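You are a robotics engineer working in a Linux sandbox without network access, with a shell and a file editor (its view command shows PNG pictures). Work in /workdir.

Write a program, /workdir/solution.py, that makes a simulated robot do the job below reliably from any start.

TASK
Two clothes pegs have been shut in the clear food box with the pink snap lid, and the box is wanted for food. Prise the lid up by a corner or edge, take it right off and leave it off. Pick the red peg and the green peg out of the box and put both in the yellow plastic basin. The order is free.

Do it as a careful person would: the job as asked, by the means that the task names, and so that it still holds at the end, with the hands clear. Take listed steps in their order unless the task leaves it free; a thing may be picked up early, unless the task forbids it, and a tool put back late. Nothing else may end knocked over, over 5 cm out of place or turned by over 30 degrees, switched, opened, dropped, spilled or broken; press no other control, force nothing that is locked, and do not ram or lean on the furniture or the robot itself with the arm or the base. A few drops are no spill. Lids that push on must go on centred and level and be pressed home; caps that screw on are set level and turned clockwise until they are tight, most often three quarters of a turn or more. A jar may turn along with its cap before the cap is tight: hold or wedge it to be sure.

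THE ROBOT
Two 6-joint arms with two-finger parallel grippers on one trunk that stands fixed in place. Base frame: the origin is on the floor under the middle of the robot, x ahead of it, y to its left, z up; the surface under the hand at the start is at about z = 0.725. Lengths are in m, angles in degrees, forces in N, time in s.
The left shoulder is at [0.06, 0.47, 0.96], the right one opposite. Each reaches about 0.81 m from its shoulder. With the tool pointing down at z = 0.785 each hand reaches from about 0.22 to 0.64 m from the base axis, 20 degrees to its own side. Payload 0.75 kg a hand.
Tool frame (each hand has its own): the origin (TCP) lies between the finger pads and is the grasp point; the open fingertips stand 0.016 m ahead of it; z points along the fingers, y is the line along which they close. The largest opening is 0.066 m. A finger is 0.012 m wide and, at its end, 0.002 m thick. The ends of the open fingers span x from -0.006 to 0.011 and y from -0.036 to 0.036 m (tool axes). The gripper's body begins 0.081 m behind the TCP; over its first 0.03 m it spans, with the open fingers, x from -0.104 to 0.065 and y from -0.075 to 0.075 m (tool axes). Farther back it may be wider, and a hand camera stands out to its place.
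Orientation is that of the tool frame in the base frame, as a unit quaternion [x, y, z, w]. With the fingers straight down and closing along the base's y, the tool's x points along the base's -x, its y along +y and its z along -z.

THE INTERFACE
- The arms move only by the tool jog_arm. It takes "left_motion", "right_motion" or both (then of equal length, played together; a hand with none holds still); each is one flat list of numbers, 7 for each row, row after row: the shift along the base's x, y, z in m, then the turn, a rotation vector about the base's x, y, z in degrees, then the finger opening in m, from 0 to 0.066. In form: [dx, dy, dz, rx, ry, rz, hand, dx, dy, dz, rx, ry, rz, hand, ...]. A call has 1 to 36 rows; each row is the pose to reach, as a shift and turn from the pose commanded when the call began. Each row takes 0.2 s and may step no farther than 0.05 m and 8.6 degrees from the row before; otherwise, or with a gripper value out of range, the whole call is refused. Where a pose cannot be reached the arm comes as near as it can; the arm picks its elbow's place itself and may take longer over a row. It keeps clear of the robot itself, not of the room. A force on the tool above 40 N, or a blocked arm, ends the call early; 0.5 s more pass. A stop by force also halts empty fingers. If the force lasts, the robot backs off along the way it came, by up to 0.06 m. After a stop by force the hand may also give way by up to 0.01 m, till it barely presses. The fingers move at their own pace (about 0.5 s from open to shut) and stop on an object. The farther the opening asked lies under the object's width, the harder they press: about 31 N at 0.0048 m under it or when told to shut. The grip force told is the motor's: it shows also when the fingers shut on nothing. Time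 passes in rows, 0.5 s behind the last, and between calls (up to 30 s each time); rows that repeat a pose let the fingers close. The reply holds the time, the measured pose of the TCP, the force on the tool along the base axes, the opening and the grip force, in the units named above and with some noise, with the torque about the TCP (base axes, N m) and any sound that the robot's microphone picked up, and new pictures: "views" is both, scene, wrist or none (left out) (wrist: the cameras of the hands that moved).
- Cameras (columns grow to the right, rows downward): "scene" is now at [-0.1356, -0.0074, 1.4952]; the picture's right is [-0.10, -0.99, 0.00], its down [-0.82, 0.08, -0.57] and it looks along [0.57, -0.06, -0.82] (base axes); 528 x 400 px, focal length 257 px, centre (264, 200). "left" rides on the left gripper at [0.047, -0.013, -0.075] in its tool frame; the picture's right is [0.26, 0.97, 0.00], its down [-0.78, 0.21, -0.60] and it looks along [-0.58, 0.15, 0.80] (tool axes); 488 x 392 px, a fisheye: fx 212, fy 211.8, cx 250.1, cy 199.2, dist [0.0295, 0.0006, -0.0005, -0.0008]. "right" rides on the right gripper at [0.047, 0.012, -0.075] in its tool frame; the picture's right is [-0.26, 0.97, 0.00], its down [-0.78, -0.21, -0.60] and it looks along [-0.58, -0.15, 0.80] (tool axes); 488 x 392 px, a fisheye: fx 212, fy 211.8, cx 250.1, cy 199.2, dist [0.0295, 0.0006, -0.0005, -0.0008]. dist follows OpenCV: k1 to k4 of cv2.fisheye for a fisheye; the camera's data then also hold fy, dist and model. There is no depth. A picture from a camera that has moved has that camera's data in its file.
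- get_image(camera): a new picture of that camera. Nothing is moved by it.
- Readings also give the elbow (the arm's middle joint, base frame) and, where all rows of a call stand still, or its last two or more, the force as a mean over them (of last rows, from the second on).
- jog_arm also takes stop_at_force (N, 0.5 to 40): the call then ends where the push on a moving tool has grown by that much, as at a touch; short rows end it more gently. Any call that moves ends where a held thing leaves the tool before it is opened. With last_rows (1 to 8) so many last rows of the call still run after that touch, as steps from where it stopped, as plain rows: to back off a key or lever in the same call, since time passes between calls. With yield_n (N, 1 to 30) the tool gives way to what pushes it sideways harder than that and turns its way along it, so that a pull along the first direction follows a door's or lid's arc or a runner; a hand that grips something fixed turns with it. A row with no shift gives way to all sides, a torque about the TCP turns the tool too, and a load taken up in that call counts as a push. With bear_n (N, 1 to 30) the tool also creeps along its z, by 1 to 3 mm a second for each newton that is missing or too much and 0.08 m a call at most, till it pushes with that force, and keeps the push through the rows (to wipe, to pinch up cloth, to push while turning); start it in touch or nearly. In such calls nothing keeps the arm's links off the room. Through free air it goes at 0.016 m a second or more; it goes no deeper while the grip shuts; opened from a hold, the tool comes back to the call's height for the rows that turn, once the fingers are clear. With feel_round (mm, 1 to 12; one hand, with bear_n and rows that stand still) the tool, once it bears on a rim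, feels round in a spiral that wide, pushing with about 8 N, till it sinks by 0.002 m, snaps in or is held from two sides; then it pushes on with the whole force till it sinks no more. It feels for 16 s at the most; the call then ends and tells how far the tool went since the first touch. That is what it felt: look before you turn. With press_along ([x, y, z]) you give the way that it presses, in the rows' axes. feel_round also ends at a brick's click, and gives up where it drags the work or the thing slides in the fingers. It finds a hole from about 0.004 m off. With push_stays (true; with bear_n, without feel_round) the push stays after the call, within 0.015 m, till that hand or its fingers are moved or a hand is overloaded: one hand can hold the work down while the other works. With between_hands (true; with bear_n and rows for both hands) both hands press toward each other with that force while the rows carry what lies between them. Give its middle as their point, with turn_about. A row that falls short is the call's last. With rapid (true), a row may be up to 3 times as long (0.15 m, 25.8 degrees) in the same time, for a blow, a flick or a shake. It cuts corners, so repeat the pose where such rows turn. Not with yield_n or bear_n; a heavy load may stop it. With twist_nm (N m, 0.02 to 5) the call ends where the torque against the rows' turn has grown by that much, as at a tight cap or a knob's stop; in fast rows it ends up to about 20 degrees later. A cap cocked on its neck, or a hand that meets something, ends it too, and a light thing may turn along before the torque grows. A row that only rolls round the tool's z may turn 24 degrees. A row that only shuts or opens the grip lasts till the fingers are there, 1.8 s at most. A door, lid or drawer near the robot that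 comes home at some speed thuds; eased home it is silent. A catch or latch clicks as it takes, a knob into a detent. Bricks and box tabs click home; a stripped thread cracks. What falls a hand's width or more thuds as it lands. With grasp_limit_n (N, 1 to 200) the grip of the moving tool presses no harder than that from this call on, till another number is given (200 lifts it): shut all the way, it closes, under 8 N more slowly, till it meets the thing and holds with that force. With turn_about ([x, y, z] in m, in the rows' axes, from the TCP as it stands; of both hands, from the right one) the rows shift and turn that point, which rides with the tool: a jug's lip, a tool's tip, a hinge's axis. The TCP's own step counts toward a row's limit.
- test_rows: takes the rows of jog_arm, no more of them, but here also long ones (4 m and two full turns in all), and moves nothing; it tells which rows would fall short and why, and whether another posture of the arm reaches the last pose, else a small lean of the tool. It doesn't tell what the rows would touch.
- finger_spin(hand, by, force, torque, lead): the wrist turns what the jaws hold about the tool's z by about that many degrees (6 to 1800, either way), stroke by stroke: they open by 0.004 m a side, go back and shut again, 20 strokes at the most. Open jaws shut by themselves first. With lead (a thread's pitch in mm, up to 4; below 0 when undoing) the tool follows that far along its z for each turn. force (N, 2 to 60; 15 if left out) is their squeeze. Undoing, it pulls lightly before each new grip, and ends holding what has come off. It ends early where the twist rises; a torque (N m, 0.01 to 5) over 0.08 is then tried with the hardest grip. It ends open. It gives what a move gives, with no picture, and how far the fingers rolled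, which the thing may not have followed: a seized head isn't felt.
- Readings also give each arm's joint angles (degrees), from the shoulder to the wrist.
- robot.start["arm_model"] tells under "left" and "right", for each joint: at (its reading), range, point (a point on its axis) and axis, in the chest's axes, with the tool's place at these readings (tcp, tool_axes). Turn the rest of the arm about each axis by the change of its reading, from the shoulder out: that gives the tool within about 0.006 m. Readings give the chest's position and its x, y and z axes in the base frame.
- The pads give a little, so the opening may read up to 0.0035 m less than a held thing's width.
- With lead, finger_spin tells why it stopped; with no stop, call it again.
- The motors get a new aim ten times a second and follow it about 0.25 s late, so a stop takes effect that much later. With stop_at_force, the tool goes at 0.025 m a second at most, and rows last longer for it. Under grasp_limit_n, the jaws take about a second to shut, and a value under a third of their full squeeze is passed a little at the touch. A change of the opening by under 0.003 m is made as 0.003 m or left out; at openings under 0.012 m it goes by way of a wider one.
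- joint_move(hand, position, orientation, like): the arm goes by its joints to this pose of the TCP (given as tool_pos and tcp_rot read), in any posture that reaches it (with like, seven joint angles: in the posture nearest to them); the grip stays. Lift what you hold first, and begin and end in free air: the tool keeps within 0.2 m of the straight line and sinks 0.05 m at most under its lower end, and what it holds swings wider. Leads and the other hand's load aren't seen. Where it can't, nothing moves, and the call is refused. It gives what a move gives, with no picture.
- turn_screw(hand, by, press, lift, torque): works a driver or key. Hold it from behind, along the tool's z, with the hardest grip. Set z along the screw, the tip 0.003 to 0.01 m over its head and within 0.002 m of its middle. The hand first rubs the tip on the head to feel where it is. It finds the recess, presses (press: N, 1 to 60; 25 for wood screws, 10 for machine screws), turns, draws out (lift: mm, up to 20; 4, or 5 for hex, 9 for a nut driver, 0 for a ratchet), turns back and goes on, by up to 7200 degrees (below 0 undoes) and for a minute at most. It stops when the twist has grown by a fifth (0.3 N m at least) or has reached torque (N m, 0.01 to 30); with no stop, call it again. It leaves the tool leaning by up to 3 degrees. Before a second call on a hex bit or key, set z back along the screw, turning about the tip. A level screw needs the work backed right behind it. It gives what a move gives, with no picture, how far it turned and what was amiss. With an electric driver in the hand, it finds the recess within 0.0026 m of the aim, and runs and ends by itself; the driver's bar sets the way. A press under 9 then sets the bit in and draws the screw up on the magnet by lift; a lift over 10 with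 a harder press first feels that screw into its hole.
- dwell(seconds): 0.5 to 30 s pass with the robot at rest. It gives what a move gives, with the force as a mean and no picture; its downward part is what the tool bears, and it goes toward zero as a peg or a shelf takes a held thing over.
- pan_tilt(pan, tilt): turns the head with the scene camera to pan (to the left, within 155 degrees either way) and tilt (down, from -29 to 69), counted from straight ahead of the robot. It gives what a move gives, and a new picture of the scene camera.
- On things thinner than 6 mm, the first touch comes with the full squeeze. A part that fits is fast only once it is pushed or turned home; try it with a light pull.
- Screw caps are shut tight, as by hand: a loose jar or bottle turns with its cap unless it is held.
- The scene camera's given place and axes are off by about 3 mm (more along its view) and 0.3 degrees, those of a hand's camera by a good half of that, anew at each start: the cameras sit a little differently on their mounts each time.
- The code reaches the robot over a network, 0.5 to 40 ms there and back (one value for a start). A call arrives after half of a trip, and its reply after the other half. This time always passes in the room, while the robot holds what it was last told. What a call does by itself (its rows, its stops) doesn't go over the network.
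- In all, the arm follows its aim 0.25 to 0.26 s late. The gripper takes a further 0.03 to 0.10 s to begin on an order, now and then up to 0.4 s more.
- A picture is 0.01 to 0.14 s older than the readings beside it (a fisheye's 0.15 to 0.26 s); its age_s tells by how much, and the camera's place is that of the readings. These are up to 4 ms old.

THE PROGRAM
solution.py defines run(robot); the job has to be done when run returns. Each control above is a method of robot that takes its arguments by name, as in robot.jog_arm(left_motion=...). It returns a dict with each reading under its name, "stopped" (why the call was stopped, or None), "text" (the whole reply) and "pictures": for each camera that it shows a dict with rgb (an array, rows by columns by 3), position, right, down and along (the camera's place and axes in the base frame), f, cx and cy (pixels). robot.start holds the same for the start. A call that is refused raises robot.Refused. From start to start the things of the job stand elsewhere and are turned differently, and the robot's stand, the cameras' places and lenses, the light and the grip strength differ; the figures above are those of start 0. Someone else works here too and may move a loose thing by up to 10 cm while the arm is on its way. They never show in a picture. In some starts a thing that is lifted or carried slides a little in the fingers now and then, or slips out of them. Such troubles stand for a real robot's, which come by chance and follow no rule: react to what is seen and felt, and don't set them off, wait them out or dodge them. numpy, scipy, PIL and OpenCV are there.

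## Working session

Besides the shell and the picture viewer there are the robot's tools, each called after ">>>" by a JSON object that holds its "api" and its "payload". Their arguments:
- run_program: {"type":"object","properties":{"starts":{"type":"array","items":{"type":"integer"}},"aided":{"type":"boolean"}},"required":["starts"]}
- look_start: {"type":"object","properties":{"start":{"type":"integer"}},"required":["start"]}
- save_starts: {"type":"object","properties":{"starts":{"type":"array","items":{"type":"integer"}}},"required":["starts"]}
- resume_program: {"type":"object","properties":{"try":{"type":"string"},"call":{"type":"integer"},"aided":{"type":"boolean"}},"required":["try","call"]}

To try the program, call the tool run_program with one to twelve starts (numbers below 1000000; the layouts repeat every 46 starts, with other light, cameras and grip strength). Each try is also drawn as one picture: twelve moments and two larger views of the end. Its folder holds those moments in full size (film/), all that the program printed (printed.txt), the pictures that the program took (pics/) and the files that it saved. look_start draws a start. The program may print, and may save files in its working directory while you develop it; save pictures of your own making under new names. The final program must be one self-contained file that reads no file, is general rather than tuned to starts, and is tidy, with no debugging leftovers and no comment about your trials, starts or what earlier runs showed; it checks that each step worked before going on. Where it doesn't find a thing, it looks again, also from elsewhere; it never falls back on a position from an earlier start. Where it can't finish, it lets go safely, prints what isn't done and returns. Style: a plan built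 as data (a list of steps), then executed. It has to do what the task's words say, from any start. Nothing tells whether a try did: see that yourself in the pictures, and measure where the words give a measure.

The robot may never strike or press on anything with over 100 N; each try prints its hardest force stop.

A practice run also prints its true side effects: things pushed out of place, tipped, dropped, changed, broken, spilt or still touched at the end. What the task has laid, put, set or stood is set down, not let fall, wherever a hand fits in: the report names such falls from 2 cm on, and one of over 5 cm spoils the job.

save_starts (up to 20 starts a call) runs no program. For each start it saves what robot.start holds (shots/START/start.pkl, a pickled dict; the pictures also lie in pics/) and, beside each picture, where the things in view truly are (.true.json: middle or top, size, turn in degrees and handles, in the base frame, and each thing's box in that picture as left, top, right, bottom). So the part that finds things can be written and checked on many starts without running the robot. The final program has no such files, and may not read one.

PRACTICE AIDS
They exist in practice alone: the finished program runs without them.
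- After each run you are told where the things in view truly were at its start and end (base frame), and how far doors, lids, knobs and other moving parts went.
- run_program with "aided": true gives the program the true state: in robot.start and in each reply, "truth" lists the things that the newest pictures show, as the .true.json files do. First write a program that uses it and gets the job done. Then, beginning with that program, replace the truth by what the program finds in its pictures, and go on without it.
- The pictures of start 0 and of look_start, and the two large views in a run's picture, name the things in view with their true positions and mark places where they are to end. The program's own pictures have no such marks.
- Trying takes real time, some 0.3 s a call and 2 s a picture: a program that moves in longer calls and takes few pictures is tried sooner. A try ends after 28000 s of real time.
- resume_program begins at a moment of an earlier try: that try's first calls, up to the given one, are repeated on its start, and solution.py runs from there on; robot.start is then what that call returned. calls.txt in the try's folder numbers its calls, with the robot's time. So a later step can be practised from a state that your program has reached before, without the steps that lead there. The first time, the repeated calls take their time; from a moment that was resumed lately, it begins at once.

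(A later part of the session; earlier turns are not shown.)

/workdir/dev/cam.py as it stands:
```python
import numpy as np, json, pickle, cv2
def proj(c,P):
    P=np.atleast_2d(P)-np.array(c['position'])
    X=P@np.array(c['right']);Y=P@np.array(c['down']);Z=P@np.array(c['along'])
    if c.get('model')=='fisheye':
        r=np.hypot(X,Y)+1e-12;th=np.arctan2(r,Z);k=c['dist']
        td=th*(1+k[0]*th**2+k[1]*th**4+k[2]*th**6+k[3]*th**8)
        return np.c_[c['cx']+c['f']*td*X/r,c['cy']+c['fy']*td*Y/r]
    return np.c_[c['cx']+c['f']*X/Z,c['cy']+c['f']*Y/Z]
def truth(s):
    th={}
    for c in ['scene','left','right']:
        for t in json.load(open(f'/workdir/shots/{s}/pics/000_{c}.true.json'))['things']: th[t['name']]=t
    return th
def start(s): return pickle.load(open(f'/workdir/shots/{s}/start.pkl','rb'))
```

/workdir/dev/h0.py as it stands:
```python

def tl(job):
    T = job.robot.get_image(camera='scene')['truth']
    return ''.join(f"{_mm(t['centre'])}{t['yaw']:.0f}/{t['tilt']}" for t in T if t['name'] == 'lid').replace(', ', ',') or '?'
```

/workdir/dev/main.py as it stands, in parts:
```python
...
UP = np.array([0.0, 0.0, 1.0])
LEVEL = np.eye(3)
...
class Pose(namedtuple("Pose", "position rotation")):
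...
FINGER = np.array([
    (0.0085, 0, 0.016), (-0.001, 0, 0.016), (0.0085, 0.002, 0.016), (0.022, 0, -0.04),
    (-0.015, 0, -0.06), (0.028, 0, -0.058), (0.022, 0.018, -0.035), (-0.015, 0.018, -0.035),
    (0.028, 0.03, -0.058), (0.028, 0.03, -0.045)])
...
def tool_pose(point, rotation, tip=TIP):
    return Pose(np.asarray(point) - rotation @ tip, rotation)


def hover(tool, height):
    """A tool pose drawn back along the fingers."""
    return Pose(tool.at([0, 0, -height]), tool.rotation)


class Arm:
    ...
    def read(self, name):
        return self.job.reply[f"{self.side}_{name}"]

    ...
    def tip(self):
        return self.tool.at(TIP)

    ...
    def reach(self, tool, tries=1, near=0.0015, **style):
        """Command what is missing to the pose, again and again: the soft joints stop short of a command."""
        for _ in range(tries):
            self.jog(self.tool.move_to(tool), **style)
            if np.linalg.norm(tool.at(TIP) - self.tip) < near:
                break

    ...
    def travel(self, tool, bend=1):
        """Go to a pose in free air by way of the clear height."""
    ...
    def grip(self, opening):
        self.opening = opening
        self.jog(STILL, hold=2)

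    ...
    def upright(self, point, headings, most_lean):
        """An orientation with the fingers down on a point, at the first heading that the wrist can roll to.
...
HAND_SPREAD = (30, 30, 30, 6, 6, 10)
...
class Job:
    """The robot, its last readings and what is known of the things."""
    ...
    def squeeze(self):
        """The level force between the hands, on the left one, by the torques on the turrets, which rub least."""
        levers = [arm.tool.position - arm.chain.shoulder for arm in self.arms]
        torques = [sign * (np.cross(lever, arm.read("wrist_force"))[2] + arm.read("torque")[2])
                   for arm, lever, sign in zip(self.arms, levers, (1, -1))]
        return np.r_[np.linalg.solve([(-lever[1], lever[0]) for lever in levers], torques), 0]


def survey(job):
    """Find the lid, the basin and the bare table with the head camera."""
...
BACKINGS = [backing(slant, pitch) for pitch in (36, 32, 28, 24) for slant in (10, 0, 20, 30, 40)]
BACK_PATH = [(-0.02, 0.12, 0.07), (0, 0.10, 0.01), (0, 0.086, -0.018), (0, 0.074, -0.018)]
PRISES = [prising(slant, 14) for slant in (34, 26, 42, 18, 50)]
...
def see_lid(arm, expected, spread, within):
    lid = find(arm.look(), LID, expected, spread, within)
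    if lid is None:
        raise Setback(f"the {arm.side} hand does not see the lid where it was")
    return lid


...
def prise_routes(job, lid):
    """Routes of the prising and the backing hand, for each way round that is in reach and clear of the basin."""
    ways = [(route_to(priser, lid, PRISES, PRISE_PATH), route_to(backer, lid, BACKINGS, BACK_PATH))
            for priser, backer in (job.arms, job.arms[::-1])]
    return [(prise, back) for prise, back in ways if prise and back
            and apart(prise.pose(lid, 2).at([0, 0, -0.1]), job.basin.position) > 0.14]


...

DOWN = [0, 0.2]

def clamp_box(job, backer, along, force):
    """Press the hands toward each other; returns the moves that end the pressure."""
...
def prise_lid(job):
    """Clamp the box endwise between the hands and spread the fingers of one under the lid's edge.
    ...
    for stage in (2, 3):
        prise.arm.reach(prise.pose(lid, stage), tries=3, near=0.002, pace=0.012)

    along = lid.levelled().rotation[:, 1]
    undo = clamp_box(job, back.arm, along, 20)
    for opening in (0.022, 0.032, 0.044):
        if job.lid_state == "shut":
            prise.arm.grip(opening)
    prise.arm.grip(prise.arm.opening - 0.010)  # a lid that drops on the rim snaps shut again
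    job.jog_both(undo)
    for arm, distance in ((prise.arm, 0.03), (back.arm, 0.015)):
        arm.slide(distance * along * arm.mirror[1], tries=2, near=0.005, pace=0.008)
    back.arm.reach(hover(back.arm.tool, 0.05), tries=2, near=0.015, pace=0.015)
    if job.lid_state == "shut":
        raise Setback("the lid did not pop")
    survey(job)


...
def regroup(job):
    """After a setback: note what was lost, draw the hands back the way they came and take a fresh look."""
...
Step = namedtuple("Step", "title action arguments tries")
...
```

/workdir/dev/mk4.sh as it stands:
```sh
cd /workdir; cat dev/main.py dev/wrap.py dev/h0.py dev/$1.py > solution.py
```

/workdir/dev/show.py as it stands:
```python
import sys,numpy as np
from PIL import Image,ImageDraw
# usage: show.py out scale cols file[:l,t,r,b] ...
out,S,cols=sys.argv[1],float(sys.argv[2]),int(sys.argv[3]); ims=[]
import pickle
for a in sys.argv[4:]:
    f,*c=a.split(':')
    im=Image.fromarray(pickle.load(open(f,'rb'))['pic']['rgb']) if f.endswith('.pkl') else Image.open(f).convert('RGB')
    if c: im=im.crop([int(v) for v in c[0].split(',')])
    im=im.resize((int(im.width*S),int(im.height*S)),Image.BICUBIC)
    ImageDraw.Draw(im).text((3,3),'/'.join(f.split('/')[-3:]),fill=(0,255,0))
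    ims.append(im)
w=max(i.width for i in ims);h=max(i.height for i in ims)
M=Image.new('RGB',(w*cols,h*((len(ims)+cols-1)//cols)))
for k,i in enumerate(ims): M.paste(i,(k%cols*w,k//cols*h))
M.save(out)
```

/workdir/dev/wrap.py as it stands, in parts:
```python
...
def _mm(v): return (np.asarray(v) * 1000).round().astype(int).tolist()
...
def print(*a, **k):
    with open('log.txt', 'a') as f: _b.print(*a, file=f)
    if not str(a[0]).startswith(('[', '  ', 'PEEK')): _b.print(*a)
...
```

```bash
cd /workdir && cat > dev/h10.py <<'EOF'
def tb(job):
    T = job.robot.get_image(camera='scene')['truth']
    D = {t['name']: t for t in T}
    return ' '.join(f"{n[-3:]}{(np.array(D[n]['centre'])*1000).round(1).tolist()}{D[n]['yaw']:.0f}/{D[n]['tilt']}" for n in ('lid', 'food box') if n in D).replace(', ', ',')
def shot(job, n):
    from PIL import Image
    for c in ('left', 'right'): Image.fromarray(job.robot.get_image(camera=c)['pictures'][c]['rgb']).save(f'x{c[0]}{n}.png')
def test(job):
    job.left.opening = 0.008; l = job.left; r = job.right
    _b.print([t for t in job.robot.get_image(camera='scene')['truth'] if t['name'] == 'lid'])
    along = np.array([0, 1., 0])
    shot(job, 0)
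    undo = clamp_box(job, r, along, FORCE)
    print(tb(job), _mm(l.tip), _mm(r.tip), job.squeeze().round(), [int(np.linalg.norm(a.read('wrist_force'))) for a in job.arms])
    shot(job, 1)
    for o in (0.022, 0.032):
        l.grip(o); print(l.read('opening'), tb(job), _mm(l.tip), job.squeeze().round(), job.lid_state)
        if job.lid_state != 'shut': break
    shot(job, 2)
    for k in range(3):
        l.grip(l.opening - 0.004); print('close', l.read('opening'), tb(job), job.lid_state)
    shot(job, 3)
PLAN = [Step("test", test, (), 1)]
FORCE = 20
DOWN = [0, 0.25]
EOF
sh dev/mk4.sh h10
```

```text
(no output)
```

>>> {"api": "resume_program", "payload": {"try": "049_start119", "call": 29, "aided": true}}

```text
start 119: the program ran to its end; ended at 48 s after 23 calls; force stops 0; side effects: food box is still touched; picture: runs/056_start119/film.png
truly, at the start (base frame, m): food box middle [0.4, 0.184, 0.789], turned 90.0 degrees; plastic basin middle [0.404, -0.126, 0.751], turned -113.0 degrees; lid middle [0.4, 0.184, 0.816], turned 90.0 degrees; round chopping board middle [0.42, 0.184, 0.742], turned 90.0 degrees; clothes peg middle [0.601, 0.378, 0.73], turned 90.0 degrees; clothes peg jaw middle [0.601, 0.389, 0.73], turned to -0.0 degrees (shut 0.0, open 26.0)
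truly, at the end (base frame, m): food box middle [0.401, 0.187, 0.793], turned 89.0 degrees; plastic basin middle [0.404, -0.126, 0.751], turned -113.0 degrees; lid middle [0.401, 0.186, 0.821], turned 89.0 degrees; clothes peg jaw middle [0.418, 0.211, 0.774], turned to -0.0 degrees (shut 0.0, open 26.0); round chopping board middle [0.42, 0.184, 0.742], turned 90.0 degrees; clothes peg middle [0.601, 0.378, 0.73], turned 90.0 degrees; clothes peg jaw middle [0.601, 0.389, 0.73], turned to -0.0 degrees (shut 0.0, open 26.0)
truly, parts that move: clothes peg jaw turns from 0 (shut) to 26 (open) degrees: -0 at the start, -0 to -0 on the way, -0 at the end; clothes peg jaw turns from 0 (shut) to 26 (open) degrees: -0 at the start, -0 to -0 on the way, -0 at the end; clothes peg jaw turns from 0 (shut) to 26 (open) degrees: -0 at the start, -0 to -0 on the way, -0 at the end; clothes peg jaw turns from 0 (shut) to 26 (open) degrees: -0 at the start, -0 to -0 on the way, -0 at the end; clothes peg jaw turns from 0 (shut) to 26 (open) degrees: -0 at the start, -0 to -0 on the way, -0 at the end; clothes peg jaw turns from 0 (shut) to 26 (open) degrees: -0 at the start, -0 to -0 on the way, -0 at the end; clothes peg jaw turns from 0 (shut) to 26 (open) degrees: -0 at the start, -0 to -0 on the way, -0 at the end; clothes peg jaw turns from 0 (shut) to 26 (open) degrees: -0 at the start, -0 to -0 on the way, -0 at the end
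[{'name': 'lid', 'centre': [0.4, 0.187, 0.816], 'size': [0.163, 0.116, 0.01], 'yaw': 90.0, 'tilt': 0, 'foot_top_z': [0.811, 0.821]}]
lid[400.0,187.0,819.0]90/3 box[400.0,186.0,792.0]90/3 [402, 261, 787] [402, 124, 827] [ 1. 20.  0.] [19, 31]
0.0205 lid[400.0,187.0,819.0]90/2 box[400.0,186.0,792.0]90/3 [402, 262, 787] [-1. 18.  0.] loose
close 0.0195 lid[401.0,187.0,819.0]90/2 box[400.0,186.0,792.0]90/2 shut
close 0.0139 lid[401.0,186.0,820.0]89/2 box[401.0,186.0,793.0]90/2 shut
close 0.0106 lid[401.0,186.0,821.0]89/1 box[401.0,187.0,793.0]89/1 shut
Done: the lid is off and both pegs are in the basin.
```

```bash
cd /workdir && R=runs/056_start119; python3 dev/show.py /tmp/a.png 2.4 4 $R/xl0.png:170,90,330,250 $R/xl1.png:170,90,330,250 $R/xl2.png:170,90,330,250 $R/xl3.png:170,90,330,250 $R/xr0.png:80,30,400,350 $R/xr1.png:80,30,400,350 >/dev/null; python3 dev/show.py /tmp/a.png 2.4 4 $R/xl0.png:170,110,330,270 $R/xl1.png:170,110,330,270 $R/xl2.png:170,110,330,270 $R/xl3.png:170,110,330,270;  python3 dev/show.py /tmp/b.png 1.5 2 $R/xr0.png $R/xr1.png; cat $R/log.txt | cut -c1-140
```

```text
[35.7] relax<clamp_box r [0, 0, 0] -> [407, 123, 833] F [4, 4, -2] 0.066 q   
[37.0] jog_both<clamp_box l [-2, -5, 1] -> [402, 263, 788] F [2, 5, 4] 0.0089 q   
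[37.0] jog_both<clamp_box r [-8, 5, -1] -> [405, 124, 834] F [-1, -5, 2] 0.066 q   
[38.4] jog_both<clamp_box l [-2, -5, 1] -> [402, 263, 788] F [0, 8, 4] 0.0089 q   
[38.4] jog_both<clamp_box r [-8, 5, -1] -> [404, 125, 833] F [-4, -16, 7] 0.066 q   
[39.7] jog_both<clamp_box l [-2, -5, 1] -> [402, 262, 788] F [2, 15, 4] 0.0092 q   
[39.7] jog_both<clamp_box r [-8, 5, -1] -> [402, 125, 831] F [-7, -25, 7] 0.066 q   
[41.0] jog_both<clamp_box l [-2, -3, 1] -> [402, 261, 787] F [2, 19, -2] 0.0092 q   
[41.0] jog_both<clamp_box r [-5, 3, -1] -> [402, 124, 827] F [-6, -29, 10] 0.066 q   
  CLAMP [ 1. 20.  0.] [[2.0, 19.0, -2.0], [-6.0, -29.0, 10.0]]
lid[400.0,187.0,819.0]90/3 box[400.0,186.0,792.0]90/3 [402, 261, 787] [402, 124, 827] [ 1. 20.  0.] [19, 31]
[42.9] grip<test l [0, 0, 0] -> [402, 262, 787] F [-2, 18, -1] 0.0205 q  pop 
0.0205 lid[400.0,187.0,819.0]90/2 box[400.0,186.0,792.0]90/3 [402, 262, 787] [-1. 18.  0.] loose
[44.6] grip<test l [0, 0, 0] -> [402, 262, 787] F [3, 18, 4] 0.0195 q  snap 
close 0.0195 lid[401.0,187.0,819.0]90/2 box[400.0,186.0,792.0]90/2 shut
[46.2] grip<test l [0, 0, 0] -> [402, 262, 787] F [-2, 16, 4] 0.0139 q   
close 0.0139 lid[401.0,186.0,820.0]89/2 box[401.0,186.0,793.0]90/2 shut
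[47.6] grip<test l [0, 0, 0] -> [402, 262, 787] F [2, 19, 3] 0.0106 q   
close 0.0106 lid[401.0,186.0,821.0]89/1 box[401.0,187.0,793.0]89/1 shut
Done: the lid is off and both pegs are in the basin.
```

View /tmp/a.png

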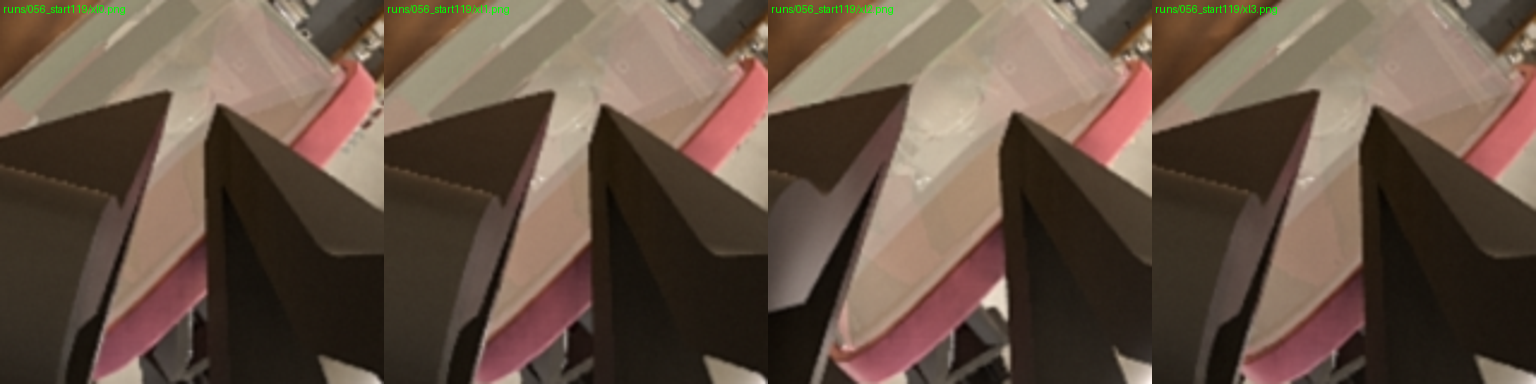

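View /tmp/b.png

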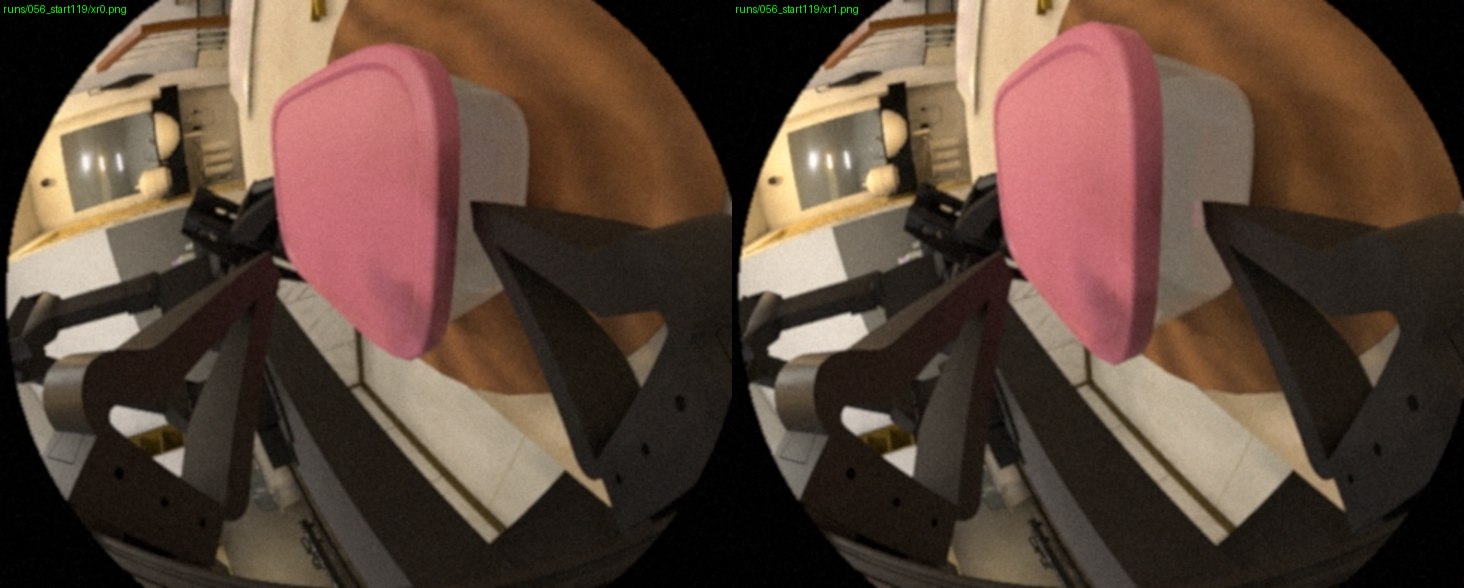

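```bash
cd /workdir && cat > dev/t33.py <<'EOF'
import sys,time,numpy as np,cv2
sys.path.insert(0,'dev')
from main import *
from cam import truth,start
class R: Refused=RuntimeError
idx=lambda L,t:[k for k,u in enumerate(L) if u is t][0]
def hand(op):
    P=[FINGER*[1,s,1]+[0,s*op/2,0] for s in (-1,1)]
    return np.vstack(P+[[(x,y,z) for x in (-0.104,0.065) for y in (-0.04,0.04) for z in (-0.081,-0.11)],[(x,y,z) for x in (-0.03,0.03) for y in (-0.075,0.075) for z in (-0.081,-0.11)]])
def hand2(op):
    return np.array([(x,y,z) for x in (-0.104,0.065) for y in (-0.075,0.075) for z in (-0.081,-0.11)])
seen={}
for s in range(46):
    r=R(); r.start=start(s); T=truth(s); job=Job(r)
    tl=Pose(np.array(T['lid']['centre']),LEVEL); job.basin=Pose(np.array(T['plastic basin']['centre']),LEVEL)
    for d in np.arange(0,0.15,0.005):
        lid=Pose(tl.position-[0,d+(0.012 if d else 0),0],LEVEL)
        w=prise_routes(job,lid)
        if w: break
    for p,b in w:
        seen.setdefault((p.arm.side,idx(PRISES,p.touch),idx(BACKINGS,b.touch)),[]).append(s)
for k,v in sorted(seen.items()):
    t=BACKINGS[k[2]]; P=(hand(0.066)-t.tip)@t.rotation.T; Q=(hand2(0.066)-t.tip)@t.rotation.T
    print(k,(36,32,28,24)[k[2]//5],(10,0,20,30,40)[k[2]%5],v,'lowest',(P[np.argsort(P[:,2])[3]]*1000).round(),(P[np.argmin(P[:,2])]*1000).round(),(Q[np.argmin(Q[:,2])]*1000).round())
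EOF
python3 dev/t33.py
```

```text
('left', 0, 0) 36 10 [0, 1, 2, 3, 4, 9, 13, 25, 26, 30, 40, 43, 44] lowest [-22.  52.  12.] [-5.  0. -1.] [-111.  103.   -1.]
('left', 0, 2) 36 20 [10, 14, 20, 22, 29, 33, 35, 37, 41] lowest [-122.   78.    6.] [-5.  0. -2.] [-111.  101.  -18.]
('left', 0, 3) 36 30 [18] lowest [ 4. -0.  3.] [-125.   73.   -8.] [-112.   98.  -28.]
('left', 0, 4) 36 40 [11, 12, 19, 31, 32, 45] lowest [4. 2. 2.] [-128.   66.  -18.] [-114.   93.  -34.]
('left', 0, 5) 32 10 [7, 15, 16, 24, 27, 39, 42] lowest [-22.  52.   7.] [-5.  0. -1.] [-109.  104.  -11.]
('left', 0, 7) 32 20 [5, 17, 21, 23] lowest [ 4. -0.  2.] [-120.   82.   -5.] [-107.  103.  -30.]
('left', 0, 10) 28 10 [6] lowest [4. 0. 1.] [-5. -0. -2.] [-106.  105.  -23.]
('left', 0, 15) 24 10 [8, 28, 34, 38] lowest [-20.  54.  -1.] [-33. 106.  -8.] [-102.  106.  -35.]
('right', 0, 0) 36 10 [4, 6, 9, 11, 13, 14, 15, 16, 19, 20, 22, 23, 25, 26, 31, 33, 38, 43, 44] lowest [-22.  52.  12.] [-5.  0. -1.] [-111.  103.   -1.]
('right', 1, 0) 36 10 [36] lowest [-22.  52.  12.] [-5.  0. -1.] [-111.  103.   -1.]
```

```bash
cd /workdir && python3 - <<'EOF'
s=open('dev/main.py').read()
def rep(a,b):
    global s
    assert s.count(a)==1,(s.count(a),a)
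    s=s.replace(a,b)
rep('''    prise.arm.grip(prise.arm.opening - 0.010)  # a lid that drops on the rim snaps shut again
''','''    for change in AFTER:
        prise.arm.grip(prise.arm.opening + change)
''')
rep('DOWN = [0, 0.2]','DOWN = [0, 0.15]\nAFTER = []')
open('dev/main.py','w').write(s)
EOF
cat > dev/h11.py <<'EOF'
def tt(job):
    D = {t['name']: t for t in job.robot.get_image(camera='scene')['truth']}
    return D.get('lid'), D.get('food box')
def rel(job):
    l, b = tt(job)
    if not l or not b: return f"z{l and round(1000*l['centre'][2])-816}t{l and l['tilt']}"
    return f"z{round(1000*b['centre'][2])-789}t{b['tilt']}+{round(1000*(l['centre'][2]-b['centre'][2]))-27}"
OUT = []
_clamp2 = clamp_box
def clamp_box(job, backer, along, force):
    z = backer.tip[2]
    undo = _clamp2(job, backer, along, force)
    OUT.append(f"{backer.side[0]}{round(1000*(backer.tip[2]-z)):+d} F{job.squeeze() @ along:.0f} {rel(job)}")
    return undo
_grip = Arm.grip
def _g(self, o):
    before = self.job.lid_state
    _grip(self, o)
    if before == 'shut': OUT.append(f"{round(1000*self.read('opening'))}" + (':' + rel(self.job) if self.job.lid_state == 'loose' else 'x'))
Arm.grip = _g
_send = Job.send
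def _s(self, control, **a):
    import inspect
    before = self.lid_state; r = _send(self, control, **a)
    if before == 'loose' and self.lid_state == 'shut':
        OUT.append('SNAP@' + '<'.join([f.function for f in inspect.stack()[1:10] if f.function in ('grip', 'jog_both', 'slide', 'park', 'prise_lid', 'press')][:1]) + ''.join(k[0] for k in a))
    return r
Job.send = _s
def press(job):
    l = job.left; rot = l.upright(job.lid.position, [0], 45); l.opening = 0
    l.travel(hover(tool_pose(job.lid.position, rot), 0.07))
    lid = see_lid(l, job.lid, HAND_SPREAD, 0.05)
    l.reach(hover(tool_pose(lid.position, rot), 0.02), tries=2)
    p = l.tool; n = 0
    for k in range(6):
        l.reach(tool_pose(lid.position - 0.012 * UP, rot), pace=0.01); n += 1
        if job.lid_state == 'shut': break
    OUT.append(f"F{l.read('wrist_force')[2]:.0f}")
    l.reach(hover(p, 0.03), tries=3)
    survey(job)
def test(job):
    global AFTER
    for k, (hb, down, after) in enumerate(VARIANTS):
        BACK_PATH[2:] = [(0, 0.086, hb), (0, 0.0735, hb)]; DOWN[1] = down; AFTER = after
        job.prise_count = 0; OUT.clear()
        try:
            prise_lid(job); OUT.append('ok')
            l = tt(job)[0]; OUT.append(f"{_mm(l['centre'])[:2]}{l['yaw']:.0f}".replace(' ', ''))
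            if k < len(VARIANTS) - 1: press(job)
        except Setback as e:
            OUT.append(str(e)[:40]); regroup(job)
        print(k, *OUT)
        if job.lid_state != 'shut': break
VARIANTS = [(-0.028, 0.13, []), (-0.028, 0.13, [0.008]), (-0.028, 0.13, [0.008, -0.008]), (-0.028, 0.13, [0.016])]
PLAN = [Step("find", survey, (), 1), Step("test", test, (), 1)]
EOF
sh dev/mk4.sh h11
```

```text
(no output)
```

>>> {"api": "run_program", "payload": {"starts": [119,126,100,28], "aided": true}}

```text
start 119: the program ran to its end; ended at 144 s after 115 calls; force stops 1, the hardest at 40 N; side effects: none; picture: runs/057_start119/film.png
truly, at the start (base frame, m): food box middle [0.4, 0.184, 0.789], turned 90.0 degrees; plastic basin middle [0.404, -0.126, 0.751], turned -113.0 degrees; lid middle [0.4, 0.184, 0.816], turned 90.0 degrees; round chopping board middle [0.42, 0.184, 0.742], turned 90.0 degrees; clothes peg middle [0.601, 0.378, 0.73], turned 90.0 degrees; clothes peg jaw middle [0.601, 0.389, 0.73], turned to -0.0 degrees (shut 0.0, open 26.0)
truly, at the end (base frame, m): food box middle [0.417, 0.182, 0.789], turned 93.0 degrees; plastic basin middle [0.404, -0.126, 0.751], turned -113.0 degrees; tea cup middle [0.502, -0.569, 0.781], turned 90.0 degrees; tea cup middle [0.508, -0.645, 0.781], turned 90.0 degrees; tea cup middle [0.573, -0.648, 0.781], turned 90.0 degrees; teapot lid middle [0.668, -0.616, 0.888], turned -120.0 degrees; garlic clove middle [0.527, -0.772, 0.732], turned 161.0 degrees; tea tray middle [0.615, -0.5, 0.742], turned 87.0 degrees; teapot middle [0.67, -0.613, 0.818], turned -120.0 degrees; stone pestle middle [0.584, -0.799, 0.8], turned 90.0 degrees; lid middle [0.417, 0.177, 0.819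], turned 91.0 degrees
truly, parts that move: clothes peg jaw turns from 0 (shut) to 26 (open) degrees: -0 at the start, -0 to -0 on the way, -0 at the end; clothes peg jaw turns from 0 (shut) to 26 (open) degrees: -0 at the start, -0 to -0 on the way, -0 at the end; clothes peg jaw turns from 0 (shut) to 26 (open) degrees: -0 at the start, -0 to -0 on the way, -0 at the end; clothes peg jaw turns from 0 (shut) to 26 (open) degrees: -0 at the start, -0 to -0 on the way, -0 at the end; clothes peg jaw turns from 0 (shut) to 26 (open) degrees: -0 at the start, -0 to -0 on the way, -0 at the end; clothes peg jaw turns from 0 (shut) to 26 (open) degrees: -0 at the start, -0 to -0 on the way, -0 at the end; clothes peg jaw turns from 0 (shut) to 26 (open) degrees: -0 at the start, -0 to -0 on the way, -0 at the end; clothes peg jaw turns from 0 (shut) to 26 (open) degrees: -0 at the start, -0 to -0 on the way, -0 at the end
0 r+0 F21 z3t2+0 19:z3t3+2 ok [404,187]91 SNAP@pressl F25
1 r+1 F25 z2t1+1 20:z1t2+4 ok [410,185]91 stopped in row 3 (left hand): the force 
Done: the lid is off and both pegs are in the basin.

start 126: the program ran to its end; ended at 294 s after 215 calls; force stops 1, the hardest at 49 N; side effects: none; picture: runs/057_start126/film.png
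truly, at the start (base frame, m): food box middle [0.4, 0.331, 0.789], turned 90.0 degrees; plastic basin middle [0.36, 0.072, 0.751], turned -71.0 degrees; lid middle [0.4, 0.331, 0.816], turned 90.0 degrees; round chopping board middle [0.42, 0.331, 0.742], turned 90.0 degrees; clothes peg middle [0.601, 0.525, 0.73], turned 90.0 degrees; clothes peg jaw middle [0.601, 0.536, 0.73], turned to -0.0 degrees (shut 0.0, open 26.0)
truly, at the end (base frame, m): food box middle [0.396, 0.267, 0.789], turned 83.0 degrees; clothes peg middle [0.389, 0.264, 0.769], turned 82.0 degrees; plastic basin middle [0.36, 0.072, 0.751], turned -71.0 degrees; clothes peg middle [0.414, 0.283, 0.769], turned 82.0 degrees; tea cup middle [0.508, -0.595, 0.781], turned 90.0 degrees; tea cup middle [0.501, -0.519, 0.781], turned 90.0 degrees; tea cup middle [0.572, -0.598, 0.781], turned 90.0 degrees; garlic clove middle [0.485, -0.72, 0.732], turned 111.0 degrees; lid middle [0.396, 0.267, 0.816], turned 83.0 degrees; garlic clove middle [0.526, -0.722, 0.732], turned 161.0 degrees; teapot lid middle [0.668, -0.566, 0.888], turned -120.0 degrees; clothes peg jaw middle [0.415, 0.293, 0.769], turned to -0.0 degrees (shut 0.0, open 26.0); round chopping board middle [0.428, 0.312, 0.742], turned 91.0 degrees; clothes peg jaw middle [0.39, 0.275, 0.769], turned to -0.0 degrees (shut 0.0, open 26.0); stone pestle middle [0.584, -0.749, 0.8], turned 90.0 degrees; garlic clove middle [0.525, -0.756, 0.732], turned -174.0 degrees
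truly, parts that move: clothes peg jaw turns from 0 (shut) to 26 (open) degrees: -0 at the start, -0 to -0 on the way, -0 at the end; clothes peg jaw turns from 0 (shut) to 26 (open) degrees: -0 at the start, -0 to -0 on the way, -0 at the end; clothes peg jaw turns from 0 (shut) to 26 (open) degrees: -0 at the start, -0 to -0 on the way, -0 at the end; clothes peg jaw turns from 0 (shut) to 26 (open) degrees: -0 at the start, -0 to -0 on the way, -0 at the end; clothes peg jaw turns from 0 (shut) to 26 (open) degrees: -0 at the start, -0 to -0 on the way, -0 at the end; clothes peg jaw turns from 0 (shut) to 26 (open) degrees: -0 at the start, -0 to -0 on the way, -0 at the end; clothes peg jaw turns from 0 (shut) to 26 (open) degrees: -0 at the start, -0 to -0 on the way, -0 at the end; clothes peg jaw turns from 0 (shut) to 26 (open) degrees: -0 at the start, -0 to -0 on the way, -0 at the end
0 r+0 F21 z0t0+0 21x 31x 40x the lid did not pop
1 r+0 F20 z0t0+0 21x 32x 43x 50x the lid did not pop
2 r+0 F19 z0t0+0 21x 31x 40x 47x 43x the lid did not pop
3 r+0 F22 z0t0+0 21x 31x 39x stopped in row 1 (left hand): the force 
Done: the lid is off and both pegs are in the basin.

start 100: the program ran to its end; ended at 205 s after 164 calls; force stops 1, the hardest at 40 N; side effects: none; picture: runs/057_start100/film.png
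truly, at the start (base frame, m): food box middle [0.4, 0.294, 0.789], turned 90.0 degrees; plastic basin middle [0.409, 0.039, 0.751], turned -100.0 degrees; lid middle [0.4, 0.294, 0.816], turned 90.0 degrees; round chopping board middle [0.42, 0.294, 0.742], turned 90.0 degrees; clothes peg middle [0.601, 0.488, 0.73], turned 90.0 degrees; clothes peg jaw middle [0.601, 0.499, 0.73], turned to -0.0 degrees (shut 0.0, open 26.0)
truly, at the end (base frame, m): food box middle [0.41, 0.254, 0.789], turned 101.0 degrees; clothes peg middle [0.405, 0.248, 0.769], turned 99.0 degrees; plastic basin middle [0.408, 0.028, 0.751], turned -99.0 degrees; clothes peg middle [0.423, 0.272, 0.769], turned 99.0 degrees; tea cup middle [0.501, -0.569, 0.781], turned 90.0 degrees; tea cup middle [0.508, -0.645, 0.781], turned 90.0 degrees; tea cup middle [0.572, -0.648, 0.781], turned 90.0 degrees; teapot lid middle [0.668, -0.616, 0.888], turned -120.0 degrees; lid middle [0.41, 0.254, 0.817], turned 100.0 degrees; clothes peg jaw middle [0.421, 0.282, 0.769], turned to -0.0 degrees (shut 0.0, open 26.0); round chopping board middle [0.42, 0.294, 0.742], turned 90.0 degrees; tea tray middle [0.615, -0.5, 0.742], turned 87.0 degrees; clothes peg jaw middle [0.403, 0.259, 0.769], turned to -0.0 degrees (shut 0.0, open 26.0); teapot middle [0.669, -0.613, 0.818], turned -120.0 degrees; stone pestle middle [0.584, -0.799, 0.8], turned 90.0 degrees
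truly, parts that move: clothes peg jaw turns from 0 (shut) to 26 (open) degrees: -0 at the start, -0 to -0 on the way, -0 at the end; clothes peg jaw turns from 0 (shut) to 26 (open) degrees: -0 at the start, -0 to -0 on the way, -0 at the end; clothes peg jaw turns from 0 (shut) to 26 (open) degrees: -0 at the start, -0 to -0 on the way, -0 at the end; clothes peg jaw turns from 0 (shut) to 26 (open) degrees: -0 at the start, -0 to -0 on the way, -0 at the end; clothes peg jaw turns from 0 (shut) to 26 (open) degrees: -0 at the start, -0 to -0 on the way, -0 at the end; clothes peg jaw turns from 0 (shut) to 26 (open) degrees: -0 at the start, -0 to -0 on the way, -0 at the end; clothes peg jaw turns from 0 (shut) to 26 (open) degrees: -0 at the start, -0 to -0 on the way, -0 at the end; clothes peg jaw turns from 0 (shut) to 26 (open) degrees: -0 at the start, -0 to -0 on the way, -0 at the end
0 r-1 F22 z0t0+0 20:z0t1+3 ok [397,269]94 SNAP@pressl F34
1 r+1 F20 z0t0+0 20x 30:z2t2+0 ok [402,266]96 SNAP@pressl F34
2 r-1 F20 z1t1+1 stopped in row 2 (right hand): the force
Done: the lid is off and both pegs are in the basin.

start 28: the program ran to its end; ended at 145 s after 106 calls; force stops 0; side effects: none; picture: runs/057_start28/film.png
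truly, at the start (base frame, m): food box middle [0.45, 0.236, 0.789], turned 90.0 degrees; plastic basin middle [0.455, -0.056, 0.751], turned -170.0 degrees; lid middle [0.45, 0.236, 0.816], turned 90.0 degrees; round chopping board middle [0.47, 0.236, 0.742], turned 90.0 degrees; clothes peg middle [0.651, 0.43, 0.73], turned 90.0 degrees; clothes peg jaw middle [0.651, 0.441, 0.73], turned to -0.0 degrees (shut 0.0, open 26.0)
truly, at the end (base frame, m): food box middle [0.451, 0.24, 0.789], turned 93.0 degrees; clothes peg middle [0.443, 0.233, 0.769], turned 93.0 degrees; plastic basin middle [0.455, -0.056, 0.751], turned -170.0 degrees; clothes peg middle [0.467, 0.255, 0.769], turned 93.0 degrees; tea cup middle [0.552, -0.569, 0.781], turned 90.0 degrees; tea cup middle [0.558, -0.645, 0.781], turned 90.0 degrees; tea cup middle [0.623, -0.648, 0.781], turned 90.0 degrees; garlic clove middle [0.536, -0.77, 0.732], turned 111.0 degrees; lid middle [0.451, 0.24, 0.817], turned 92.0 degrees; clothes peg jaw middle [0.466, 0.266, 0.769], turned to -0.0 degrees (shut 0.0, open 26.0); teapot lid middle [0.718, -0.616, 0.888], turned -120.0 degrees; clothes peg jaw middle [0.443, 0.243, 0.769], turned to -0.0 degrees (shut 0.0, open 26.0); garlic clove middle [0.577, -0.772, 0.732], turned 161.0 degrees; tea tray middle [0.665, -0.5, 0.742], turned 87.0 degrees; stone pestle middle [0.634, -0.799, 0.8], turned 90.0 degrees; teapot middle [0.72, -0.613, 0.818], turned -120.0 degrees
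truly, parts that move: clothes peg jaw turns from 0 (shut) to 26 (open) degrees: -0 at the start, -0 to -0 on the way, -0 at the end; clothes peg jaw turns from 0 (shut) to 26 (open) degrees: -0 at the start, -0 to -0 on the way, -0 at the end; clothes peg jaw turns from 0 (shut) to 26 (open) degrees: -0 at the start, -0 to -0 on the way, -0 at the end; clothes peg jaw turns from 0 (shut) to 26 (open) degrees: -0 at the start, -0 to -0 on the way, -0 at the end; clothes peg jaw turns from 0 (shut) to 26 (open) degrees: -0 at the start, -0 to -0 on the way, -0 at the end; clothes peg jaw turns from 0 (shut) to 26 (open) degrees: -0 at the start, -0 to -0 on the way, -0 at the end; clothes peg jaw turns from 0 (shut) to 26 (open) degrees: -0 at the start, -0 to -0 on the way, -0 at the end; clothes peg jaw turns from 0 (shut) to 26 (open) degrees: -0 at the start, -0 to -0 on the way, -0 at the end
0 joint_move was refused: it found no way 
1 joint_move was refused: it found no way 
2 r+0 F19 z0t0+0 21x 31x 40x 46x 43x the lid did not pop
3 r+0 F20 z0t0+1 20:z1t1+2 ok [451,240]92
Done: the lid is off and both pegs are in the basin.
```

```bash
cd /workdir && cat >> dev/t33.py <<'EOF'
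print()
for t in PRISES:
    print(t.rotation.round(2).tolist())
    Q=(np.array([(x,y,z) for x in (-0.104,0.065) for y in (-0.075,0,0.075) for z in (-0.081,)])-t.tip)@t.rotation.T
    print((Q*1000).round().astype(int).tolist())
EOF
python3 dev/t33.py | tail -10; grep -v "park\|look<" runs/057_start126/log.txt | sed -n 1,50p | cut -c1-170 | sed 's/ q  *$//'; grep -B3 -A3 refused runs/057_start28/log.txt | cut -c1-200 | head -30
```

```text
[[0.64, 0.54, 0.54], [0.58, 0.12, -0.8], [-0.5, 0.83, -0.24]]
[[-159, 9, 13], [-119, 18, 75], [-78, 27, 137], [-51, 108, -72], [-10, 116, -10], [30, 125, 53]]
[[0.64, 0.64, 0.43], [0.48, 0.1, -0.87], [-0.61, 0.76, -0.24]]
[[-155, 28, 29], [-107, 35, 86], [-58, 43, 143], [-48, 108, -73], [1, 116, -17], [49, 124, 40]]
[[0.6, 0.47, 0.65], [0.68, 0.13, -0.72], [-0.42, 0.88, -0.24]]
[[-160, -10, 1], [-125, 0, 66], [-90, 9, 132], [-58, 106, -70], [-23, 115, -4], [12, 124, 62]]
[[0.56, 0.77, 0.3], [0.38, 0.09, -0.92], [-0.74, 0.63, -0.24]]
[[-145, 44, 52], [-87, 51, 100], [-29, 57, 147], [-50, 108, -72], [8, 114, -25], [66, 121, 22]]
[[0.53, 0.41, 0.74], [0.77, 0.13, -0.62], [-0.35, 0.9, -0.24]]
[[-157, -29, -8], [-127, -19, 60], [-96, -9, 128], [-67, 101, -68], [-37, 111, 0], [-7, 121, 68]]
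  PIC #1 scene box [400, 331, 789] 90 0 | basin [360, 72, 751] -71 0 | lid [400, 331, 816] 90 0 | peg [601, 525, 730] 90 0
   FIND #1 basin ([354, 73, 780], [-10.2, -2.0, 171.7], 'moved', [-146, 73, 4]) 0.1
   FIND #1 lid ([398, 330, 818], [1.8, -1.1, 1.7], 'moved', [-102, 330, 2]) 0.0
[9.2] travel<begin l JM -> [389, 440, 930] F [-13, -2, 0] 0.0661 q [-16, 3, 116, 34, 73, 62]  
[10.3] travel<begin l [1, -2, -61] -> [394, 439, 875] F [4, 2, 6] 0.05
  PIC #2 left box [400, 331, 789] 90 0 | basin [360, 72, 751] -71 0 | lid [400, 331, 816] 90 0
   FIND #2 lid ([406, 329, 826], [-2.1, -0.3, -0.2], 'moved', [7, -2, 8]) 0.0
[13.2] shift_box<bring_in_reach l [17, -9, -82] -> [405, 427, 789] F [-12, -1, 5] 0.05
[14.2] shift_box<bring_in_reach l [6, 2, 13] -> [408, 427, 790] F [-3, 0, -9] 0.05
[18.7] shift_box<bring_in_reach l [-6, -94, 4] -> [407, 336, 797] F [14, 2, -8] 0.05
[19.6] slide<shift_box l [-5, 17, -13] -> [408, 351, 795] F [4, -2, 3] 0.05
[20.7] shift_box<bring_in_reach l [6, 31, 53] -> [404, 380, 835] F [-4, -2, -9] 0.05
  PIC #3 scene box [400, 260, 789] 88 0 | basin [360, 72, 751] -71 0 | lid [400, 260, 816] 88 0
   FIND #3 basin ([353, 72, 780], [-7.6, -4.4, 133.5], 'moved', [-147, 72, 4]) 0.1
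   FIND #3 lid ([398, 260, 818], [1.4, -1.3, -0.8], 'moved', [-102, 260, 2]) 0.0
[30.0] travel<begin l JM -> [388, 399, 937] F [-8, -7, 4] 0.05 q [-26, 5, 145, -91, -73, -29]  
[31.3] travel<begin l [3, 2, -43] -> [391, 401, 896] F [-6, -4, 6] 0.008
[33.8] travel<begin r JM -> [361, 159, 926] F [-6, -18, 3] 0.0661 q [70, 42, 66, -44, 26, -92]  
[34.8] travel<begin r [-2, 2, -36] -> [359, 165, 898] F [2, 3, 5] 0.0661
  PIC #4 right box [400, 260, 789] 88 0 | basin [360, 72, 751] -71 0 | lid [400, 260, 816] 88 0 | peg [601, 525, 730] 90 0
   FIND #4 lid ([414, 250, 810], [1.5, 3.2, -5.8], 'moved', [17, -10, -8]) 0.0
[37.1] prise_lid<test r [37, 14, -61] -> [390, 176, 830] F [-7, -21, 5] 0.0661
[38.0] prise_lid<test r [4, 1, 4] -> [394, 178, 834] F [-7, -22, 6] 0.0661
  PIC #5 right box [400, 260, 789] 88 0 | basin [360, 72, 751] -71 0 | lid [400, 260, 816] 88 0 | peg [601, 525, 730] 90 0
   FIND #5 lid ([417, 251, 811], [1.4, 3.3, -5.9], 'moved', [3, 1, 1]) 0.1
[40.5] prise_lid<test r [-1, 18, -36] -> [398, 195, 804] F [-6, -21, 9] 0.0661
[41.4] prise_lid<test r [-2, -4, -11] -> [397, 195, 803] F [-3, -9, 9] 0.0661
[42.4] prise_lid<test r [1, 13, 0] -> [399, 205, 804] F [-6, -22, 12] 0.0661
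[43.3] prise_lid<test r [-1, 1, -6] -> [399, 205, 804] F [-6, -20, 12] 0.0661 q    (row 2: joint 2 at its end (1 is at the shoulder); short by 0.007 m and 1.0 degrees)
  PIC #6 left box [400, 261, 789] 88 0 | basin [360, 72, 751] -71 0 | peg [416, 274, 769] 88 0 | lid [400, 261, 816] 88 0 | peg [601, 525, 730] 90 0
   FIND #6 lid ([416, 276, 806], [1.5, -1.1, 0.2], 'moved', [18, 17, -12]) 0.0
[46.0] prise_lid<test l [25, -15, -40] -> [415, 386, 856] F [-8, -1, 7] 0.008
[46.9] prise_lid<test l [2, 3, -1] -> [417, 386, 854] F [-8, -3, 8] 0.008
  PIC #7 left box [400, 261, 789] 88 0 | peg [390, 255, 769] 88 0 | basin [360, 72, 751] -71 0 | peg [416, 275, 769] 88 0 | lid [400, 261, 816] 88 0 | peg [601, 525, 730]
   FIND #7 lid ([412, 276, 805], [1.9, -0.6, -0.3], 'moved', [-3, -1, 0]) 0.0
[49.9] prise_lid<test l [-2, -15, -66] -> [415, 375, 787] F [-7, 0, 8] 0.008
[50.8] prise_lid<test l [6, 0, 12] -> [416, 374, 788] F [-11, 4, -11] 0.008
[51.8] prise_lid<test l [0, -2, 1] -> [416, 375, 788] F [-10, 8, -9] 0.008
[52.9] prise_lid<test l [-3, -21, 0] -> [421, 361, 790] F [2, 16, -12] 0.008
[53.8] prise_lid<test l [-10, -7, -10] -> [419, 356, 791] F [2, 20, 9] 0.008
[54.7] prise_lid<test l [-3, -2, -2] -> [413, 348, 790] F [3, 9, 5] 0.008
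[55.6] relax<clamp_box r [2, 0, 11] -> [400, 205, 803] F [7, 22, 1] 0.0661
[57.0] jog_both<clamp_box l [-3, -5, -1] -> [411, 346, 789] F [4, 16, 6] 0.008
[57.0] jog_both<clamp_box r [-9, 6, 4] -> [399, 205, 804] F [2, -3, 4] 0.0661
[58.3] jog_both<clamp_box l [-2, -4, 0] -> [411, 346, 789] F [2, 17, 4] 0.0077
[58.3] jog_both<clamp_box r [-7, 5, 3] -> [398, 205, 804] F [2, -7, 6] 0.0661
[59.6] jog_both<clamp_box l [-2, -3, 0] -> [411, 346, 789] F [2, 22, 9] 0.0077
[59.6] jog_both<clamp_box r [-5, 4, 2] -> [398, 205, 804] F [-2, -26, 7] 0.0661
  CLAMP [ 0. 21.  0.] [[2.0, 22.0, 9.0], [-2.0, -26.0, 7.0]]
[61.1] grip<_g l [0, 0, 0] -> [411, 346, 788] F [1, 22, 8] 0.021
  PIC #2 scene box [450, 236, 789] 90 0 | basin [455, -56, 751] -170 0 | lid [450, 236, 816] 90 0 | peg [651, 430, 730] 90 0
   FIND #2 basin ([451, -52, 778], [-0.6, -6.0, 0.6], 'moved', [-49, -52, 2]) 0.1
   FIND #2 lid ([450, 236, 817], [0.8, -0.9, 0.8], 'moved', [-50, 236, 1]) 0.0
0 joint_move was refused: it found no way 
[23.0] travel<begin l JM -> [440, 378, 931] F [11, 2, -6] 0.0078 q [-16, 10, 138, -82, -68, -27]  
[24.1] travel<begin l [-2, 0, -46] -> [439, 377, 895] F [5, 0, 5] 0.0078 q   
[24.1] travel<begin r JM -> [315, -570, 976] F [7, -4, -1] 0.0659 q [-21, -14, 118, 0, 75, -21]  
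--
  PIC #3 scene box [450, 236, 789] 90 0 | basin [455, -56, 751] -170 0 | lid [450, 236, 816] 90 0 | peg [651, 430, 730] 90 0
   FIND #3 basin ([451, -52, 778], [-0.5, -6.0, 0.6], 'moved', [-49, -52, 2]) 0.1
   FIND #3 lid ([450, 236, 817], [0.8, -0.9, 0.6], 'moved', [-50, 236, 1]) 0.0
1 joint_move was refused: it found no way 
[34.5] travel<begin l JM -> [442, 377, 939] F [5, -1, 5] 0.0078 q [-16, 9, 138, -82, -67, -26]  
[35.6] travel<begin l [-2, 0, -47] -> [438, 377, 892] F [5, 0, 5] 0.0078 q   
[38.0] travel<begin r JM -> [415, 136, 927] F [-9, -18, 3] 0.0659 q [63, 42, 66, -29, 22, -110]  
```

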